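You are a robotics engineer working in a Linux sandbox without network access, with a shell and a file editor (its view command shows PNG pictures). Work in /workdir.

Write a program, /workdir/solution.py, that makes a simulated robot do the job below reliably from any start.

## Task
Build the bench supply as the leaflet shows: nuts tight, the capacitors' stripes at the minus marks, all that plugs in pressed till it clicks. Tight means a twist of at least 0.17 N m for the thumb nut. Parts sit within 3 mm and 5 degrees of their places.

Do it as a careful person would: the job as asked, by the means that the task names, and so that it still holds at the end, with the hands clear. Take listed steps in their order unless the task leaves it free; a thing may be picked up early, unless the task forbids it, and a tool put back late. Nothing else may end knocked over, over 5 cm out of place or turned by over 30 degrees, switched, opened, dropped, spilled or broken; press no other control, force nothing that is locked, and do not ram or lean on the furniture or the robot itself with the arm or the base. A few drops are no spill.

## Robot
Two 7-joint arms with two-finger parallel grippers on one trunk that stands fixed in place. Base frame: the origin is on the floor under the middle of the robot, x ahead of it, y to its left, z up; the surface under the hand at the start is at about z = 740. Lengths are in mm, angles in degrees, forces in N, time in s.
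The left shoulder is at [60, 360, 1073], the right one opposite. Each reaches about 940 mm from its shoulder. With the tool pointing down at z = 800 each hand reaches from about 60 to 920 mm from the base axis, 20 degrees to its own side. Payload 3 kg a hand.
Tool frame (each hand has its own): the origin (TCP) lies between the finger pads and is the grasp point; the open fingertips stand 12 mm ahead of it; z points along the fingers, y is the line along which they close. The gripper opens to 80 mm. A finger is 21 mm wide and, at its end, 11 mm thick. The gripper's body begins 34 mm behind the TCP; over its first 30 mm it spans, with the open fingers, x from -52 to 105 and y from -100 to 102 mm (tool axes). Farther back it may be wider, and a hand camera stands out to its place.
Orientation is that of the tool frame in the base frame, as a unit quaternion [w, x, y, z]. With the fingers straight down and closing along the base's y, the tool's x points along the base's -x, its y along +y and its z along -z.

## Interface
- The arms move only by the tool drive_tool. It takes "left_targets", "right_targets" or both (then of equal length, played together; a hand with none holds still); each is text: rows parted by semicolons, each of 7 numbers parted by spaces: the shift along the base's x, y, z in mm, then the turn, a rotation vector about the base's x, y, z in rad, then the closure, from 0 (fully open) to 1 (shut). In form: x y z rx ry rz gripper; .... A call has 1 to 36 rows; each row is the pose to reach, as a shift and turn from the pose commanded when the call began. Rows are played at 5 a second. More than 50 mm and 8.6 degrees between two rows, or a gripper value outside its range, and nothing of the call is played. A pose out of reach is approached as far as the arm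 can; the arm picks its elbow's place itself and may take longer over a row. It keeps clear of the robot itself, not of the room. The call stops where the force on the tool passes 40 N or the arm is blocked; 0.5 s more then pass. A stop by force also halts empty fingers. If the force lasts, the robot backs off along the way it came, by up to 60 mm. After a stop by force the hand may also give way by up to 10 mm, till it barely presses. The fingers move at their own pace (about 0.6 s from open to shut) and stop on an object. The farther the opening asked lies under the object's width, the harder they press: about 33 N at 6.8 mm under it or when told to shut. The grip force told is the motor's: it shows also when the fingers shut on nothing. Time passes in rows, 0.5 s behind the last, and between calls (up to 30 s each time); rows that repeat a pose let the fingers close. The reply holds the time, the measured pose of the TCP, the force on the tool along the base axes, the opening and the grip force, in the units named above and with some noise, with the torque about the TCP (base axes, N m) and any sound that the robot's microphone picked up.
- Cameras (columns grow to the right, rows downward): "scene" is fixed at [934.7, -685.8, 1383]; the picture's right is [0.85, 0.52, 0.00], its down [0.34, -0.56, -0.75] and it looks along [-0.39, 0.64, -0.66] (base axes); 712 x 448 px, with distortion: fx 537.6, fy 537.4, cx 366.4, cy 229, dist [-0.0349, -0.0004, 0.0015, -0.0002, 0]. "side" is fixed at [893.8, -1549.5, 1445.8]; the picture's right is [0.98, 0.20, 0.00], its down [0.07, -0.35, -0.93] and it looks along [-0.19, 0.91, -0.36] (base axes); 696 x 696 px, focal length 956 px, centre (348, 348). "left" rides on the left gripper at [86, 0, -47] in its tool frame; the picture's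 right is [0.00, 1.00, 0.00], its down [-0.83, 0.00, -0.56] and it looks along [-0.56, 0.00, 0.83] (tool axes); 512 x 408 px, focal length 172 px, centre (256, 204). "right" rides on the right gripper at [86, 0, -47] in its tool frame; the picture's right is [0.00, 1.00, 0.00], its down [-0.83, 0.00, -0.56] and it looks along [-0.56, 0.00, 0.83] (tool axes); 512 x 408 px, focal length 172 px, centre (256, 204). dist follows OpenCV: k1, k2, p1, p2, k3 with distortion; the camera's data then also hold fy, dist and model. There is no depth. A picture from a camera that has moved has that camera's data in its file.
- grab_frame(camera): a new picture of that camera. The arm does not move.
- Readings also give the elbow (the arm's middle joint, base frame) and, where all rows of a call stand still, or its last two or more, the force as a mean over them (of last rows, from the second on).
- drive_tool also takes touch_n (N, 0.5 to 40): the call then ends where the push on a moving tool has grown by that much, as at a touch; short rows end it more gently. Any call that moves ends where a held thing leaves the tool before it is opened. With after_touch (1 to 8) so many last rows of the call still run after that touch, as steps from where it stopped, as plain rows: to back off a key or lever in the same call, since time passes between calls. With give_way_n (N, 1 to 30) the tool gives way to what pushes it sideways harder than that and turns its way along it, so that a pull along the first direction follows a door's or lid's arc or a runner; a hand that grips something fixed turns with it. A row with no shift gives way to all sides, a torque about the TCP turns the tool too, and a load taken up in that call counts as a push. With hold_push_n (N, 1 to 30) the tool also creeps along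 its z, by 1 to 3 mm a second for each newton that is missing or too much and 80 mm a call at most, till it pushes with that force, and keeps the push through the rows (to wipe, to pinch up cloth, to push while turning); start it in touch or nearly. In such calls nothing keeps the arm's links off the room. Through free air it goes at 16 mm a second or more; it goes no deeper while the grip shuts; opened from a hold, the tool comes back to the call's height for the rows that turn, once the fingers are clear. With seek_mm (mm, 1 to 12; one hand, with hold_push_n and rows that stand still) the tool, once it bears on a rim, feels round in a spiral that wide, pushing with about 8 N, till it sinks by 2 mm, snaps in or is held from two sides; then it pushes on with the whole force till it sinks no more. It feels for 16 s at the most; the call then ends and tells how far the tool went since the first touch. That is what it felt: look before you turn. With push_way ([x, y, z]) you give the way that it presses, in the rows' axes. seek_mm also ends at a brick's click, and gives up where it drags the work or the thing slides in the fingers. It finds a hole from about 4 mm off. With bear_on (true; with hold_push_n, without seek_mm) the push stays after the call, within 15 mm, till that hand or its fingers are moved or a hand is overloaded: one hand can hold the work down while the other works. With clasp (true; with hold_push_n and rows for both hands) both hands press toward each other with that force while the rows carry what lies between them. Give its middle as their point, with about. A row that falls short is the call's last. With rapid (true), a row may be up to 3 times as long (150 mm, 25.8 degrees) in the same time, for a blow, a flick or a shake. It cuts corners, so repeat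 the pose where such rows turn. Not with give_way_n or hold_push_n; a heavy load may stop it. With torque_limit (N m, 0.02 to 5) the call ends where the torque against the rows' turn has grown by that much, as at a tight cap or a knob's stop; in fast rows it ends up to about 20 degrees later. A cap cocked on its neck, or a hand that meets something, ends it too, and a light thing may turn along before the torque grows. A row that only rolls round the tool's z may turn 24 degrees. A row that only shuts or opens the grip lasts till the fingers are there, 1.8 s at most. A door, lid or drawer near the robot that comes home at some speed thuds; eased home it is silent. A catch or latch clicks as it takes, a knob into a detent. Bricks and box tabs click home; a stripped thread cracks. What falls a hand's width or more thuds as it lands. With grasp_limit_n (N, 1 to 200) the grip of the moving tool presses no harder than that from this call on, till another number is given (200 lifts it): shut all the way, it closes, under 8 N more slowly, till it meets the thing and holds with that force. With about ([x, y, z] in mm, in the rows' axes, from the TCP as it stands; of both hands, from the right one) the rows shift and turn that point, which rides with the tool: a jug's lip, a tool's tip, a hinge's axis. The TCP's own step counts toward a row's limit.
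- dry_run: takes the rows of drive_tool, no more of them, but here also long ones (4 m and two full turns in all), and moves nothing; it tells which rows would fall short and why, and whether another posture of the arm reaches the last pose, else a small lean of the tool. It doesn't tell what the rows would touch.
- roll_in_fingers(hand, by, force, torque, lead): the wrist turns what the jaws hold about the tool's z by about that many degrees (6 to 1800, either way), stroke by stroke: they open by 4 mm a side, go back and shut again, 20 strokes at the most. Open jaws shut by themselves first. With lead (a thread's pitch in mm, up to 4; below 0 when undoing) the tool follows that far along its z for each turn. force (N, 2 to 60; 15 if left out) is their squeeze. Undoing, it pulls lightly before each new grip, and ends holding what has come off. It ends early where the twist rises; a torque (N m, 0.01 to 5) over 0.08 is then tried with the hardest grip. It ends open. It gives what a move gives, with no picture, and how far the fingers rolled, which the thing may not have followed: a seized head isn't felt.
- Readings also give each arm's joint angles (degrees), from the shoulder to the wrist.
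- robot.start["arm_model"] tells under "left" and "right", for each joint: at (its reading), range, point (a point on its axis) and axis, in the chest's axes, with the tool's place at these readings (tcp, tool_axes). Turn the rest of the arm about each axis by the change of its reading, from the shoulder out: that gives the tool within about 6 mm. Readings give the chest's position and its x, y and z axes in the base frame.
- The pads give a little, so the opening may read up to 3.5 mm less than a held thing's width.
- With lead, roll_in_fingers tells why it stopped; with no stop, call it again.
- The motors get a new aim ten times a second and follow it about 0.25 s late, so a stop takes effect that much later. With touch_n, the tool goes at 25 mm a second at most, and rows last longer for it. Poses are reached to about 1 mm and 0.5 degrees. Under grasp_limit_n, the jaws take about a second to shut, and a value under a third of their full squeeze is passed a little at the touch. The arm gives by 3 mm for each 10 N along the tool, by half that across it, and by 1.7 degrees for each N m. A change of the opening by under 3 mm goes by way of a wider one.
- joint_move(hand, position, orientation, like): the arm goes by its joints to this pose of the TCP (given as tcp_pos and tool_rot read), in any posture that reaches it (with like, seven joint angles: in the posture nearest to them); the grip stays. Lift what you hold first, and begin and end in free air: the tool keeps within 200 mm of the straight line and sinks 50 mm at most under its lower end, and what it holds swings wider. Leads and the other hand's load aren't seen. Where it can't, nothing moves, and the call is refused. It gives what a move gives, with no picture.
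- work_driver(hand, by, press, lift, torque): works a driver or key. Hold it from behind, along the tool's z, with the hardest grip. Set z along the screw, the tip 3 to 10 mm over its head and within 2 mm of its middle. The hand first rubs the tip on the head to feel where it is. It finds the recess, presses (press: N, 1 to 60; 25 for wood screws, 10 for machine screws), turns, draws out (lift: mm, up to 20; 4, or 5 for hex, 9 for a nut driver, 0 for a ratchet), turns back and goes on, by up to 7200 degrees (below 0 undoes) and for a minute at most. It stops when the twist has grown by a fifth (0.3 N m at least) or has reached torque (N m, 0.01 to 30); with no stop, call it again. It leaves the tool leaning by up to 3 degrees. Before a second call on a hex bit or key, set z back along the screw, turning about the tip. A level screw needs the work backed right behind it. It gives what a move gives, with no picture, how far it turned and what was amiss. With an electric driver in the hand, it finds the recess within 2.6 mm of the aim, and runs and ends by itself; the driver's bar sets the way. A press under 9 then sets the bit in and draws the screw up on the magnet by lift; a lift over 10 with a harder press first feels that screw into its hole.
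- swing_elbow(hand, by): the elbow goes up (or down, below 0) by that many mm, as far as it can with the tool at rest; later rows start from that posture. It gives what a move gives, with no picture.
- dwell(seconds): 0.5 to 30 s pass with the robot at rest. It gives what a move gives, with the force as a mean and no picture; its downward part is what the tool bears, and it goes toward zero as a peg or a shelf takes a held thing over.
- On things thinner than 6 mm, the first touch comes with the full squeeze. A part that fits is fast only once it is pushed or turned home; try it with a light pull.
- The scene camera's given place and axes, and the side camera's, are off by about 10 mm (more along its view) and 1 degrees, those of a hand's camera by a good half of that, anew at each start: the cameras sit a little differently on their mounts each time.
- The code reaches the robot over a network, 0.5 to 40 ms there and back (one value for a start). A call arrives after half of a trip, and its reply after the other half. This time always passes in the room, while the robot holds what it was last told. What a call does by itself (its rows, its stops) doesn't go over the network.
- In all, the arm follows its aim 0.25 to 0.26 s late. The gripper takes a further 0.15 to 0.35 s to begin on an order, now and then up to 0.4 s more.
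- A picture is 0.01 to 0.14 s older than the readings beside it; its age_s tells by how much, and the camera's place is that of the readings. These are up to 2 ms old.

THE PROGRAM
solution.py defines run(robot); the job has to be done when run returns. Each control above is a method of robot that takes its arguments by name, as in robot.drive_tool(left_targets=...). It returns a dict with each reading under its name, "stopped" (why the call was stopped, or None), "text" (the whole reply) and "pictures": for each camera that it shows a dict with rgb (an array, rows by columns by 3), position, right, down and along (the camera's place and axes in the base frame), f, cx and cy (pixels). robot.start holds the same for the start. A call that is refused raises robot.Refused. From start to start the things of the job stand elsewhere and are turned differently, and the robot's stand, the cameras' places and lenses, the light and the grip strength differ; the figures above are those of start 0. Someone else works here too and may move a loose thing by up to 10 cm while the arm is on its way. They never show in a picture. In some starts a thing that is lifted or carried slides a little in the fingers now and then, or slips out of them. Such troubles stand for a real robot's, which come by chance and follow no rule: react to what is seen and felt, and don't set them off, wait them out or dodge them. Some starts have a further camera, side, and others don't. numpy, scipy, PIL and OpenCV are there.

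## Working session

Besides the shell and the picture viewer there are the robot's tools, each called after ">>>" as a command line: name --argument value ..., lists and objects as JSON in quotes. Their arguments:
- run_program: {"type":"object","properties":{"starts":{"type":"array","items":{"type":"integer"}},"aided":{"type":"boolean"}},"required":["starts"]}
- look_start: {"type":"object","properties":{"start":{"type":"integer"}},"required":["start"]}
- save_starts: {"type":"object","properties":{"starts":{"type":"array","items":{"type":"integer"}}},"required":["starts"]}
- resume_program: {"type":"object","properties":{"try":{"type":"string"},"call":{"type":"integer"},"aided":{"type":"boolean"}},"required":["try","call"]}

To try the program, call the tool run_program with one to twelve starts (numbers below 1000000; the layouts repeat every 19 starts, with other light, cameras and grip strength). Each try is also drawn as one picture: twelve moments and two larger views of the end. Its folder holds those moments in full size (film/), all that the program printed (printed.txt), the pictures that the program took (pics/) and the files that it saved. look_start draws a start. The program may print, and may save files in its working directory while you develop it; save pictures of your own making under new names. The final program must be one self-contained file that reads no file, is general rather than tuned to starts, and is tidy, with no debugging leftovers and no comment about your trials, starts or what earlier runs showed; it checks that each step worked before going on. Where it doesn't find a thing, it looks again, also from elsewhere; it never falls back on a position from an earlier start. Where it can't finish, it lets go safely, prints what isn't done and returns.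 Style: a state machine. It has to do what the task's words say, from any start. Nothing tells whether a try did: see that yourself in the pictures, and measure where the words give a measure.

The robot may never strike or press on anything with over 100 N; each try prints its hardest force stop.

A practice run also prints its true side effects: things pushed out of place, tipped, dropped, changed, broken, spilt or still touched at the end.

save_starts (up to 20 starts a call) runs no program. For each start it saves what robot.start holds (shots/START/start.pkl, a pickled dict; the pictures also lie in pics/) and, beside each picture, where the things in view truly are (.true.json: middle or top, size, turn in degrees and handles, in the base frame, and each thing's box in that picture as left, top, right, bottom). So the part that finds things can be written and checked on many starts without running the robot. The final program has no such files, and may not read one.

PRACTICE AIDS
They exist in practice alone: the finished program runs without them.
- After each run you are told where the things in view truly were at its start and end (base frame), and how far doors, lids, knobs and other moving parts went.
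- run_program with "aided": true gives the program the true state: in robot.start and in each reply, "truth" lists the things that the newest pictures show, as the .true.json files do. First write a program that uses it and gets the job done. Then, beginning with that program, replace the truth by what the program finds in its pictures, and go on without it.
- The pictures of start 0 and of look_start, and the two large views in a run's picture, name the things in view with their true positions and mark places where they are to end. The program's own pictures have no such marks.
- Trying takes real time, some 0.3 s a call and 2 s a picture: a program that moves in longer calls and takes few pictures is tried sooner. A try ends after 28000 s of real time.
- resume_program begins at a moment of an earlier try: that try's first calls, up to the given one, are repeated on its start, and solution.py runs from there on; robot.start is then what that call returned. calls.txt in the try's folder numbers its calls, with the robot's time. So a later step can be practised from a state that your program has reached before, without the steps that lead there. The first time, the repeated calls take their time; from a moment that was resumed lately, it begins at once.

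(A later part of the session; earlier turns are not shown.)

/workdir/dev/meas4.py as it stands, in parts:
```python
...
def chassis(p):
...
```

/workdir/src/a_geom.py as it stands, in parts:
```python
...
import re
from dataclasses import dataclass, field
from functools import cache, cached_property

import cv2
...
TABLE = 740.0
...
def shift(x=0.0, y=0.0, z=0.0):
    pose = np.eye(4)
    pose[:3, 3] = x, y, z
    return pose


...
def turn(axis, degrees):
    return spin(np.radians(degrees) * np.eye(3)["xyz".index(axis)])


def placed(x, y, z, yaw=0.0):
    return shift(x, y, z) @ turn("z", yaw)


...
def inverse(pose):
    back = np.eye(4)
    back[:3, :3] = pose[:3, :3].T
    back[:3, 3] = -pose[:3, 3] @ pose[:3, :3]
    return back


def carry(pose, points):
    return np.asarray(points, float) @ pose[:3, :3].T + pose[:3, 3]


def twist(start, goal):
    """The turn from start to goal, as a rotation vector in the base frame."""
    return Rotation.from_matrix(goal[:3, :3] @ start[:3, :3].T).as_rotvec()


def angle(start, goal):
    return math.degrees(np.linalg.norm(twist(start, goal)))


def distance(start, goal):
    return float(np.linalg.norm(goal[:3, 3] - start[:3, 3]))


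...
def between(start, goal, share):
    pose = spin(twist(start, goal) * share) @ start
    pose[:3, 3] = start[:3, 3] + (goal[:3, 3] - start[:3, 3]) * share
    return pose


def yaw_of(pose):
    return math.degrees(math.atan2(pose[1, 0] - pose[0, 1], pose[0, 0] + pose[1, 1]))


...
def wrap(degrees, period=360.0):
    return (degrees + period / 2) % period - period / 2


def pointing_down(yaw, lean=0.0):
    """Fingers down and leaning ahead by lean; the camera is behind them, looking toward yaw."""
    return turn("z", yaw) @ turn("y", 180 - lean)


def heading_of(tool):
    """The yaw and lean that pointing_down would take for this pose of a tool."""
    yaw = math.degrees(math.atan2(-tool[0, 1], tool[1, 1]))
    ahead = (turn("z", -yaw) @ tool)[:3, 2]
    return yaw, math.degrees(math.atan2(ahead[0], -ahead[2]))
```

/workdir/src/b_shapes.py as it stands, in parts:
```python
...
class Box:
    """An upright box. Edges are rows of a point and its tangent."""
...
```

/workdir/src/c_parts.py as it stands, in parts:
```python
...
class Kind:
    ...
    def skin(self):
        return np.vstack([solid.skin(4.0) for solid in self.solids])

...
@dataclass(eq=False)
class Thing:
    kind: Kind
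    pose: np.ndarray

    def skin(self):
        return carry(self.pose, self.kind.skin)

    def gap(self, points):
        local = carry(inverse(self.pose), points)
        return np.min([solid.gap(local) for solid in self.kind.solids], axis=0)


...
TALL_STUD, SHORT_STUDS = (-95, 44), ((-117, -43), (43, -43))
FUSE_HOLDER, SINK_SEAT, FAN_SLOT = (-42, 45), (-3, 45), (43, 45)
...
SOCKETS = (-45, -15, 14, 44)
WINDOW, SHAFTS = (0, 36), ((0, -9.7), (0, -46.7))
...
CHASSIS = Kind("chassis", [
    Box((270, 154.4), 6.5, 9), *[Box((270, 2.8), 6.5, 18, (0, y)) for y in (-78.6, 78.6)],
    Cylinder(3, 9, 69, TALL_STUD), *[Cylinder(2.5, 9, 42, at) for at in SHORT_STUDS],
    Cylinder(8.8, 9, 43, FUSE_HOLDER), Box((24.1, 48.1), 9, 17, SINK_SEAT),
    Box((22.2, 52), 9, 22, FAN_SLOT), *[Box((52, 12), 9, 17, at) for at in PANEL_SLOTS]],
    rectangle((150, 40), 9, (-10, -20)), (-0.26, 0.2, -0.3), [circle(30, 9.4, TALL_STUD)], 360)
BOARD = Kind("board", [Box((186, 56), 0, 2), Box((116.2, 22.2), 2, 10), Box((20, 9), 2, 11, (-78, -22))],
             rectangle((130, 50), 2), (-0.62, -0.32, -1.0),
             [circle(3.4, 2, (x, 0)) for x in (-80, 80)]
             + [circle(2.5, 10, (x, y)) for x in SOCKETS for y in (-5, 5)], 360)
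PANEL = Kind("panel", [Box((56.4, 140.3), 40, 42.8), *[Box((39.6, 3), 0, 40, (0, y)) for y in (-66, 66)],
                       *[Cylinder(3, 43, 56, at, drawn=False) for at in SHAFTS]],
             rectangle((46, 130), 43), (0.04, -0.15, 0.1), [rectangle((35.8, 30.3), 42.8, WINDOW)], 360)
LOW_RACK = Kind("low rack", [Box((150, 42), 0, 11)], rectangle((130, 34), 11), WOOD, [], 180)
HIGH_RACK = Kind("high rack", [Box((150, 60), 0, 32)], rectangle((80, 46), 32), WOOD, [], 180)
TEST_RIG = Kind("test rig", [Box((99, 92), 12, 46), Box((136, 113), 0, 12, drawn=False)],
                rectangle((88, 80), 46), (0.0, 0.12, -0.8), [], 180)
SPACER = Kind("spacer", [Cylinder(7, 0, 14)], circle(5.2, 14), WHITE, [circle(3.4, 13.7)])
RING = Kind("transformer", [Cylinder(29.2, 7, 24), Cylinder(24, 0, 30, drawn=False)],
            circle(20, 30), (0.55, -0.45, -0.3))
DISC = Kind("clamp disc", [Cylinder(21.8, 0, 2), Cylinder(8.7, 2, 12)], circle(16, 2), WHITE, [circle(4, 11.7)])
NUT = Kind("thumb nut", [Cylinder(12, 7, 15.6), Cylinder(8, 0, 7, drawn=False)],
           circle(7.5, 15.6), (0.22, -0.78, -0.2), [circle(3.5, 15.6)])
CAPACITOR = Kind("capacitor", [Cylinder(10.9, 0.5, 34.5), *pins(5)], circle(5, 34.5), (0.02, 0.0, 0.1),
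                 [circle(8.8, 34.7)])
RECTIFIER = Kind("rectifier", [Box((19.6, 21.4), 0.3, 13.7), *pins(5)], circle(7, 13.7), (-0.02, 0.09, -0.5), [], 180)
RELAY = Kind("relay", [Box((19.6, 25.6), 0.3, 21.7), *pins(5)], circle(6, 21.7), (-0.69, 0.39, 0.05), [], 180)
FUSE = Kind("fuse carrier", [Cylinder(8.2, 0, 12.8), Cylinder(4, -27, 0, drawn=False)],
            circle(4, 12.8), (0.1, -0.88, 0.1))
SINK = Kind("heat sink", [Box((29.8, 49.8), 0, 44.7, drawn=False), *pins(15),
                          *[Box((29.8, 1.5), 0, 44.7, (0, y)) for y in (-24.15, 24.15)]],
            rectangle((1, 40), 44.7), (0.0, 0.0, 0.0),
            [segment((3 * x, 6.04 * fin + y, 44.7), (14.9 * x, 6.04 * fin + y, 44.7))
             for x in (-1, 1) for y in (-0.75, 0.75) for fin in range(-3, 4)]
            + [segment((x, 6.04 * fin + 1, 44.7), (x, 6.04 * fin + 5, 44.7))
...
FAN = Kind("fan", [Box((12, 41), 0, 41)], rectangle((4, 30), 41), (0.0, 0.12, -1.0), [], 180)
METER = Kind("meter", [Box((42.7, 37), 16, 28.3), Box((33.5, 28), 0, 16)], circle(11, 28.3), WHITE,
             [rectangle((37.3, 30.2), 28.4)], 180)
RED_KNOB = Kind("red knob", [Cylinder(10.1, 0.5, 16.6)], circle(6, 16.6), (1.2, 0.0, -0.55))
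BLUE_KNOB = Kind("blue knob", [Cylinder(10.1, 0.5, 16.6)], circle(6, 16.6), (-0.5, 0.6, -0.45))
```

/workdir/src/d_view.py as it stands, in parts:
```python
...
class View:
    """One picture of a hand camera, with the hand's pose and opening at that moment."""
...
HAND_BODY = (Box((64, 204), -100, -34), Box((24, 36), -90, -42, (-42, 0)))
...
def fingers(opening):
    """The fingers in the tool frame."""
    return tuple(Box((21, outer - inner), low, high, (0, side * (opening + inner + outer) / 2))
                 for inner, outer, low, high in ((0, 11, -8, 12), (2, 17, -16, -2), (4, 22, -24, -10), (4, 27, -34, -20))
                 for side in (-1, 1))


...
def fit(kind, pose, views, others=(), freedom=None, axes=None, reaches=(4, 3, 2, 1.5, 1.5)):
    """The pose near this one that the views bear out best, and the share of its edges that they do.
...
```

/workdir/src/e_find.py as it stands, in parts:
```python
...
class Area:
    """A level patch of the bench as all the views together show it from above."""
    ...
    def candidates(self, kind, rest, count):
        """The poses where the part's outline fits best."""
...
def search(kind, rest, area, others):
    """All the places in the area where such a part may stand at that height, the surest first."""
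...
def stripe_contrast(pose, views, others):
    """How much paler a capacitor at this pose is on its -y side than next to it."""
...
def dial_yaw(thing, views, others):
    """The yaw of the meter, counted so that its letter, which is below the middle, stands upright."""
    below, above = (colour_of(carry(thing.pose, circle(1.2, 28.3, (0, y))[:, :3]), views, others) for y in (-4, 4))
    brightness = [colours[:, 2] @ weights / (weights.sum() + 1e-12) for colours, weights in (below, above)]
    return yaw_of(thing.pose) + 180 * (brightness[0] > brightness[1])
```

```bash
cd /workdir && cp -r src dev/src_bak1 && python3 - <<'E'
import re
def sub(f,a,b):
    s=open(f).read();assert s.count(a)==1,(f,a,s.count(a));open(f,'w').write(s.replace(a,b))
sub('src/a_geom.py','from dataclasses import dataclass, field\n','from dataclasses import dataclass, field\nfrom enum import Enum\n')
sub('src/c_parts.py','''class Thing:
    kind: Kind
    pose: np.ndarray
''','''class Thing:
    """A part in the room. Once it is built in, base is the thing that it sits on."""
    kind: Kind
    pose: np.ndarray
    base: "Thing" = None
''')
E
cat > src/f_arm.py <<'E'
# ---------------------------------------------------------------- an arm

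CAMERA = np.array([86.0, 0.0, -47.0])
MOST_ROWS = 36
DOWN = [0, 0, -1]


class Trouble(Exception):
    """Something did not go as it should."""


def tip_depth(lean):
    """How far the lowest corner of the fingertips is under the TCP."""
    return 12 * math.cos(math.radians(lean)) + 10.5 * abs(math.sin(math.radians(lean)))


def closure_for(opening):
    return float(np.clip(1 - opening / 80, 0, 1))


def steps_for(way, stride):
    return max(np.linalg.norm(way[:3]) / stride, np.linalg.norm(way[3:]) / 8)


def eased(steps):
    """The shares of a way of so many full steps at which the rows lie, slow at both ends."""
    count = math.ceil(steps) + 2 if steps > 2 else math.ceil(1.5 * steps + 0.01)
    speeds = np.minimum(np.minimum(np.arange(count), np.arange(count)[::-1]) + 1, 3)
    return np.cumsum(speeds) / speeds.sum()


class Arm:
    """One arm with its hand and camera. Every move is worked out from the measured pose."""

    def __init__(self, robot, side, sounds):
        self.robot, self.side, self.sounds = robot, side, sounds
        self.outward = 1 if side == "left" else -1
        self.shoulder = np.array([60.0, 360.0 * self.outward, 1073.0])
        self.home = shift(350, 400 * self.outward, 1050) @ pointing_down(0)
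        self.mount, self.bench_colour = np.eye(4), np.zeros(3)
        self.read(robot.start)
        self.closure = 0.0

    def read(self, reply):
        w, x, y, z = reply[self.side + "_tool_rot"]
        self.pose = shift(*reply[self.side + "_tcp_pos"])
        self.pose[:3, :3] = Rotation.from_quat([x, y, z, w]).as_matrix()
        self.opening = reply[self.side + "_opening"]
        self.force = np.array(reply[self.side + "_wrist_force"])
        self.text, self.stopped = reply.get("text", ""), reply.get("stopped")
        self.sounds += re.findall(r"\b(snap|pop|crack)\b", " ".join(re.findall("heard:.*", self.text)))

    def to_wrist(self, pose):
        """The way from the shoulder to the wrist, with the tool at this pose."""
        return pose[:3, 3] - 207 * pose[:3, 2] - self.shoulder

    def spare_reach(self, pose):
        """How much farther the arm could stretch at this pose of the tool."""
        way = self.to_wrist(pose) @ pose[:3, :3]
        middle = 45 * self.outward
        roll = math.radians(middle + np.clip(wrap(math.degrees(math.atan2(way[1], -way[0])) - middle), -162, 162))
        return 719 - float(np.linalg.norm(way - 88 * np.array([-math.cos(roll), math.sin(roll), 0])))

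    def easy_yaw(self, pose):
        """The yaw at which the last joint is in the middle of its range, with the tool here."""
        way = self.to_wrist(pose)
        return math.degrees(math.atan2(way[1], way[0])) - 45 * self.outward

    def spare_turn(self, pose):
        return 164 - abs(wrap(heading_of(pose)[0] - self.easy_yaw(pose)))

    def stance(self, pose):
        """A pose as x, y, z, yaw and lean, the yaw counted the way round that the last joint allows."""
        (yaw, lean), easy = heading_of(pose), self.easy_yaw(pose)
        return np.array([*pose[:3, 3], easy + wrap(yaw - easy), lean])

    def line(self, start, goal, stride=40.0):
        """The rows from start to goal."""
        first, way = self.stance(start), self.stance(goal) - self.stance(start)
        shares = eased(max(steps_for(way, stride), angle(start, goal) / 8))
        if np.abs(way[3:]).max() < 20:
            return [between(start, goal, share) for share in shares]
        return [shift(*v[:3]) @ pointing_down(*v[3:]) for v in first + shares[:-1, None] * way] + [goal]

    def rows(self, poses, closures=None):
        closures = closures or [self.closure] * len(poses)
        rows = [[*(pose[:3, 3] - self.pose[:3, 3]), *twist(self.pose, pose), closure]
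                for pose, closure in zip(poses, closures)]
        return {self.side + "_targets": "; ".join(" ".join(f"{value:.4f}" for value in row) for row in rows)}

    def reaches(self, goals):
        """Whether the arm could go through the goals in straight lines."""
        legs = [self.line(*ends) for ends in zip([self.pose, *goals], goals)]
        poses = [row for leg in legs for row in leg[::-8][::-1]]
        try:
            return "fall short" not in self.robot.dry_run(**self.rows(poses))["text"]
        except self.robot.Refused:
            return False

    def drive(self, poses, closures=None, **options):
        """Plays the poses as rows; tells whether they ran to their end."""
        for first in range(0, len(poses), MOST_ROWS):
            self.read(self.robot.drive_tool(**self.rows(poses[first:first + MOST_ROWS], closures), **options))
            if self.stopped or "out of reach" in self.text:
                return False
        return True

    def glide(self, *goals, stride=40.0, **options):
        """Goes through the goals in straight lines; tells whether it got to the last."""
        rows = [row for ends in zip([self.pose, *goals], goals) for row in self.line(*ends, stride)]
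        return self.drive(rows if options else rows + rows[-1:], **options)

    def press(self, force, **options):
        """Presses straight down with this force, and lets off again."""
        self.drive([self.pose] * 2, hold_push_n=force, push_way=DOWN, **options)

    def set_opening(self, opening, **options):
        self.closure = closure_for(opening)
        self.drive([self.pose] * 2, **options)

    def view(self, reply):
        return View(reply["pictures"][self.side], self.pose, self.opening, self.mount, self.bench_colour)

    def look(self):
        reply = self.robot.grab_frame(camera=self.side)
        self.read(reply)
        return self.view(reply)


E
cat > src/g_bench.py <<'E'
# ---------------------------------------------------------------- the bench

# What there is to find: the kind, how many, and how high above the bench they stand.
STOCK = ((BOARD, 1, 12), (PANEL, 1, 0), (RING, 1, 0), (DISC, 1, 0), (SINK, 1, 32), (RELAY, 1, 32),
         (FUSE, 1, 32), (CAPACITOR, 2, 11), (RECTIFIER, 1, 11), (METER, 1, 0), (NUT, 3, 0), (SPACER, 2, 0),
         (FAN, 1, 0), (RED_KNOB, 1, 0), (BLUE_KNOB, 1, 0), (HIGH_RACK, 1, 0), (LOW_RACK, 1, 0), (TEST_RIG, 1, 0))
FURNITURE = (HIGH_RACK, LOW_RACK, TEST_RIG)
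SURE, LIKELY = 0.5, 0.38

# The rest of the hand in the tool frame: its middle, the camera and the wrist.
HAND_BULK = (Box((30, 60), -40, -29.5), Box((73, 50), -90, -34, (68.5, 0)), Box((110, 110), -260, -100))
HAND_CORNERS = np.vstack([solid.skin(500.0) for solid in HAND_BODY + HAND_BULK])


def find_chassis(views):
    """The pose of the chassis, from single views that need not be exact; None if they do not show it."""
    for view in views:
        area = Area([view], shift(550, 0, TABLE), (400, 600), 4.0)
        fits = [fit(CHASSIS, pose, [view], freedom=(20, 20, 20, 3, 3, 20)) for pose in area.candidates(CHASSIS, 0, 3)]
        pose, share = max(fits, key=lambda entry: entry[1])
        if share > 0.6:
            return placed(*pose[:2, 3], TABLE, yaw_of(pose))
    return None


class Bench:
    """What is known of the things on the bench."""

    def __init__(self, chassis):
        self.chassis, self.things, self.leaflet, self.cleared = chassis, [chassis], None, []

    def all(self, kind):
        return [thing for thing in self.things if thing.kind is kind]

    def loose(self, kind):
        return [thing for thing in self.all(kind) if thing.base is None]

    def others(self, thing):
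        return [other for other in self.things if other is not thing]

    def missing(self):
        return [kind for kind, count, _ in STOCK if kind not in FURNITURE and len(self.all(kind)) < count]

    def move(self, thing, pose):
        """Notes a new pose of the thing, and of all that is built on it."""
        for rider in self.things:
            if rider.base is thing:
                self.move(rider, pose @ inverse(thing.pose) @ rider.pose)
        thing.pose = pose

    def take_stock(self, views, least):
        """Searches the views for all that is not yet known."""
        areas = [Area(views, self.chassis.pose @ shift(60, 50), (470, 230), step) for step in (1.3, 2.6)]
        known = len(self.things)
        for kind, count, rest in STOCK:
            if len(self.all(kind)) == count:
                continue
            for pose, sureness in search(kind, rest, areas[kind.radius > 50], self.things):
                enough = sureness > (0.25 if kind in FURNITURE else least)
                if enough and len(self.all(kind)) < count and all(distance(pose, t.pose) > 12 for t in self.all(kind)):
                    self.things.append(Thing(kind, pose))
        for thing in self.things[known:]:
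            self.orient(thing, views)

    def orient(self, thing, views):
        """Settles the turn that the outline leaves open. Parts pinned in a rack lie along it."""
        kind, place, others = thing.kind, thing.pose[:3, 3], self.others(thing)
        along, yaw = yaw_of(self.chassis.pose), yaw_of(thing.pose)
        racks = [yaw_of(t.pose) for t in others if t.kind in FURNITURE and t.gap(place[None])[0] < 2]
        if kind is CAPACITOR:
            yaws = racks[0] + np.array([0, 180]) if racks else np.arange(0, 360, 5)
            contrast, yaw = max((stripe_contrast(placed(*place, yaw), views, others), yaw) for yaw in yaws)
            if contrast < 0.4:
                self.things.remove(thing)
        elif kind is METER:
            yaw = dial_yaw(thing, views, others)
        elif kind.period == 180:
            yaw = along + wrap((racks[0] if racks and abs(wrap(racks[0] - yaw, 180)) < 6 else yaw) - along, 180)
        thing.pose = placed(*place, yaw)

    def obstacles(self, without):
        return np.vstack([thing.skin() for thing in self.others(without)])

    def before_leaflet(self, points):
        return ((points - self.leaflet[1]) @ self.leaflet[0]).min() if self.leaflet else math.inf

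    def room(self, tool, opening, obstacles, most):
        """How far the hand stays from the obstacles, the bench and the leaflet at this pose.

        What is lower than the fingertips does not count for the fingers.
        """
        corners = carry(tool, HAND_CORNERS)
        tips = carry(tool, [(x, y, 12) for x in (-10.5, 10.5) for y in (-opening / 2 - 11, opening / 2 + 11)])
        gaps = [most, corners[:, 2].min() - TABLE - 4, self.before_leaflet(np.vstack([corners, tips]))]
        for solids, lowest, span in ((HAND_BODY + HAND_BULK, corners[:, 2].min() - most, 230),
                                     (fingers(opening), tips[:, 2].min() - 1, 90)):
            near = (obstacles[:, 2] > lowest) & (np.abs(obstacles[:, :2] - tool[:2, 3]) < span).all(1)
            points = carry(inverse(tool), obstacles[near])
            gaps += [solid.gap(points).min(initial=most) for solid in solids]
        return float(min(gaps))

    def passes(self, tool, load, obstacles):
        """Whether the hand and its load (points in the tool frame) are well above all that is near."""
        points = carry(tool, load)
        near = (np.abs(obstacles[:, :2] - tool[:2, 3]) < np.abs(points[:, :2] - tool[:2, 3]).max(0) + 35).all(1)
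        return (points[:, 2].min() > obstacles[near, 2].max(initial=TABLE + 35) + 14
                and self.before_leaflet(points) > 15 and self.room(tool, 80.0, obstacles, 15.0) > 14)

    def free_spots(self, without):
        """The places that parts were taken from, those with the most room around them first."""
        obstacles = self.obstacles(without)[:, :2]
        return sorted(self.cleared, key=lambda spot: -min(np.linalg.norm(obstacles - spot[:2], axis=1).min(),
                                                          self.before_leaflet(spot) - 60))


E
cat > src/h_plan.py <<'E'
# ---------------------------------------------------------------- the leaflet's steps, and how to take hold

@dataclass
class Grip:
    """Where the fingers take a part: how low their tips reach, its width there, and the hand's yaws.

    With a skew the hand comes at that angle to the part, which turns as the fingers shut.
    """
    tip: float
    width: float
    yaws: tuple = None
    at: tuple = (0, 0)
    leans: tuple = (0, -10, 10, -17, 17, -24, 24, -31, -38, -45)
    cost: float = 0.0
    skew: float = 0.0

    def pose(self, yaw, lean):
        return shift(*self.at, self.tip + tip_depth(lean)) @ pointing_down(yaw, lean)


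ACROSS, ALONG = (0, 180), (90, -90)
FLAT = (-38, -45, -52, -59)
GRIPS = {
    SPACER: [Grip(3, 14), Grip(7, 14, cost=0.15)],
    RING: [Grip(19.5, 58.4, leans=(0,))],
    DISC: [Grip(5, 17.4)],
    BOARD: [Grip(3.5, 20, ALONG, (-78, -25), (0, 10, -10))],
    NUT: [Grip(9, 24)],
    CAPACITOR: [Grip(15, 21.8), Grip(24, 21.8, cost=0.1)],
    RELAY: [Grip(5, 25.6, ACROSS)],
    RECTIFIER: [Grip(3, 21.4, ACROSS)],
    SINK: [Grip(24, 49.8, ACROSS)],
    FUSE: [Grip(2.5, 16.4)],
    FAN: [Grip(24, 12, ALONG), Grip(24, 41, ACROSS), Grip(29, 41, ACROSS, leans=FLAT, cost=0.05),
          *[Grip(27, 12, (yaw,), (0, yaw / 10), FLAT, 0.1, skew) for yaw in ALONG for skew in (0, -12, 12, -24, 24)]],
    PANEL: [Grip(34, 19, ACROSS, (0, 60.6))],
    METER: [Grip(tip, width, yaws, cost=cost) for tip, cost in ((18.5, 0), (22, 0.15))
            for width, yaws in ((42.7, ALONG), (37, ACROSS))],
    RED_KNOB: [Grip(3, 20.2), Grip(8, 20.2, cost=0.1)],
    BLUE_KNOB: [Grip(3, 20.2), Grip(8, 20.2, cost=0.1)],
}


class Fixing(Enum):
    REST = "stands loose on the bench"
    STACK = "slides down a stud"
    SCREW = "is screwed down a stud"
    PLUG = "is pressed in till it clicks"


@dataclass(eq=False)
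class Step:
    """A part's seat on its base, how far above the seat it begins to enter, and what holds it there."""
    number: int
    kind: Kind
    base: Kind
    seat: np.ndarray
    entry: float
    fixing: Fixing
    thing: Thing = None
    troubles: int = 0

    @property
    def any_turn(self):
        return self.fixing is Fixing.REST or (self.kind.period == 0 and self.kind is not CAPACITOR)


def leaflet_steps():
    return [
        *[Step(2, SPACER, CHASSIS, shift(*at, 9), 33, Fixing.STACK) for at in SHORT_STUDS],
        Step(2, RING, CHASSIS, shift(*TALL_STUD, 10), 59, Fixing.STACK),
        Step(3, BOARD, CHASSIS, shift(-37, -43, 23), 19, Fixing.STACK),
        Step(3, DISC, CHASSIS, shift(*TALL_STUD, 40), 29, Fixing.STACK),
        *[Step(4, NUT, CHASSIS, shift(*at, 25), 17, Fixing.SCREW) for at in SHORT_STUDS],
        Step(4, NUT, CHASSIS, shift(*TALL_STUD, 52), 17, Fixing.SCREW),
        *[Step(5, CAPACITOR, BOARD, shift(x, 0, 10), 7, Fixing.PLUG) for x in SOCKETS[1:3]],
        Step(6, RELAY, BOARD, shift(SOCKETS[3], 0, 10), 7, Fixing.PLUG),
        Step(6, RECTIFIER, BOARD, shift(SOCKETS[0], 0, 10), 7, Fixing.PLUG),
        Step(7, FUSE, CHASSIS, shift(*FUSE_HOLDER, 43), 27, Fixing.PLUG),
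        Step(7, SINK, CHASSIS, shift(*SINK_SEAT, 17), 7, Fixing.PLUG),
        Step(7, FAN, CHASSIS, shift(*FAN_SLOT, 9), 13, Fixing.PLUG),
        Step(8, PANEL, CHASSIS, shift(101, 0, 9), 8, Fixing.PLUG),
        Step(9, METER, PANEL, shift(*WINDOW, 27), 16, Fixing.PLUG),
        Step(10, RED_KNOB, PANEL, shift(*SHAFTS[0], 46), 10, Fixing.PLUG),
        Step(10, BLUE_KNOB, PANEL, shift(*SHAFTS[1], 46), 10, Fixing.PLUG),
    ]


@dataclass
class Hold:
    """A pose of the hand on a part: how comfortable it is, up to 1, and how wide the fingers can open."""
    yaw: float
    stance: np.ndarray
    ease: float
    opening: float


@dataclass
class Plan:
    """One way to carry a part to the seat of a step."""
    score: float
    step: Step
    arm: Arm
    thing: Thing
    grip: Grip
    lean: float
    pick: Hold
    end: Hold

    @property
    def grasp(self):
        """The tool's pose on the part while it is carried."""
        return self.grip.pose(self.pick.yaw, self.lean)

    @property
    def approach(self):
        """The tool's pose in the room as the fingers shut."""
        return self.thing.pose @ self.grip.pose(self.pick.yaw + self.grip.skew, self.lean)

    @property
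    def seat(self):
        """The part's pose on its base, with the turn that it gets there."""
        return self.step.seat @ turn("z", self.end.yaw - self.pick.yaw)


def good_holds(bench, arm, tools, width, obstacles):
    """Those of the tool's poses, given by yaw, that the arm reaches without touching anything."""
    holds = []
    for yaw, tool in tools.items():
        reach, options = min(1.0, arm.spare_reach(tool) / 25, (arm.spare_turn(tool) + 15) / 30), []
        for play in (6, 4, 2.5) if reach > 0 else ():
            room = bench.room(tool, width + 2 * play, obstacles, 10.0)
            if room > 1:
                options.append((min(reach, (room - 1) / 7) - 0.04 * (6 - play), width + 2 * play))
            if not -3 < room < 8:
                break
        if options:
            holds.append(Hold(yaw, arm.stance(tool), *max(options)))
    return holds


def plans(bench, arms, thing, step, thorough=False):
    """The ways to carry the thing to the step's seat, the best first."""
    found, obstacles = [], bench.obstacles(thing)
    goal = bench.all(step.base)[0].pose @ step.seat
    choices = [(grip.cost + 0.006 * abs(lean), grip, lean) for grip in GRIPS[thing.kind] for lean in grip.leans]
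    for (cost, grip, lean), arm in itertools.product(sorted(choices, key=lambda choice: choice[0]), arms):
        if not thorough and any(plan.score > 0.95 - cost for plan in found):
            break
        span = grip.width + 41 * abs(math.sin(math.radians(grip.skew)))
        tools = {yaw: thing.pose @ grip.pose(yaw + grip.skew, lean) for yaw in grip.yaws or range(0, 360, 10)}
        picks = good_holds(bench, arm, tools, span, obstacles)
        yaws = range(0, 360, 15) if step.any_turn and picks else [pick.yaw for pick in picks]
        ends = good_holds(bench, arm, {yaw: goal @ grip.pose(yaw, lean) for yaw in yaws}, grip.width, obstacles)
        now = arm.stance(arm.pose)
        for pick, end in itertools.product(picks, ends):
            if step.any_turn or pick.yaw == end.yaw:
                effort = steps_for(pick.stance - now, 40) + steps_for(end.stance - pick.stance, 40)
                score = min(pick.ease, end.ease) + 0.1 * (pick.ease + end.ease - 2) - cost - 0.002 * effort
                found.append(Plan(score, step, arm, thing, grip, lean, pick, end))
    return sorted(found, key=lambda plan: -plan.score)


E
```

```text
(no output)
```

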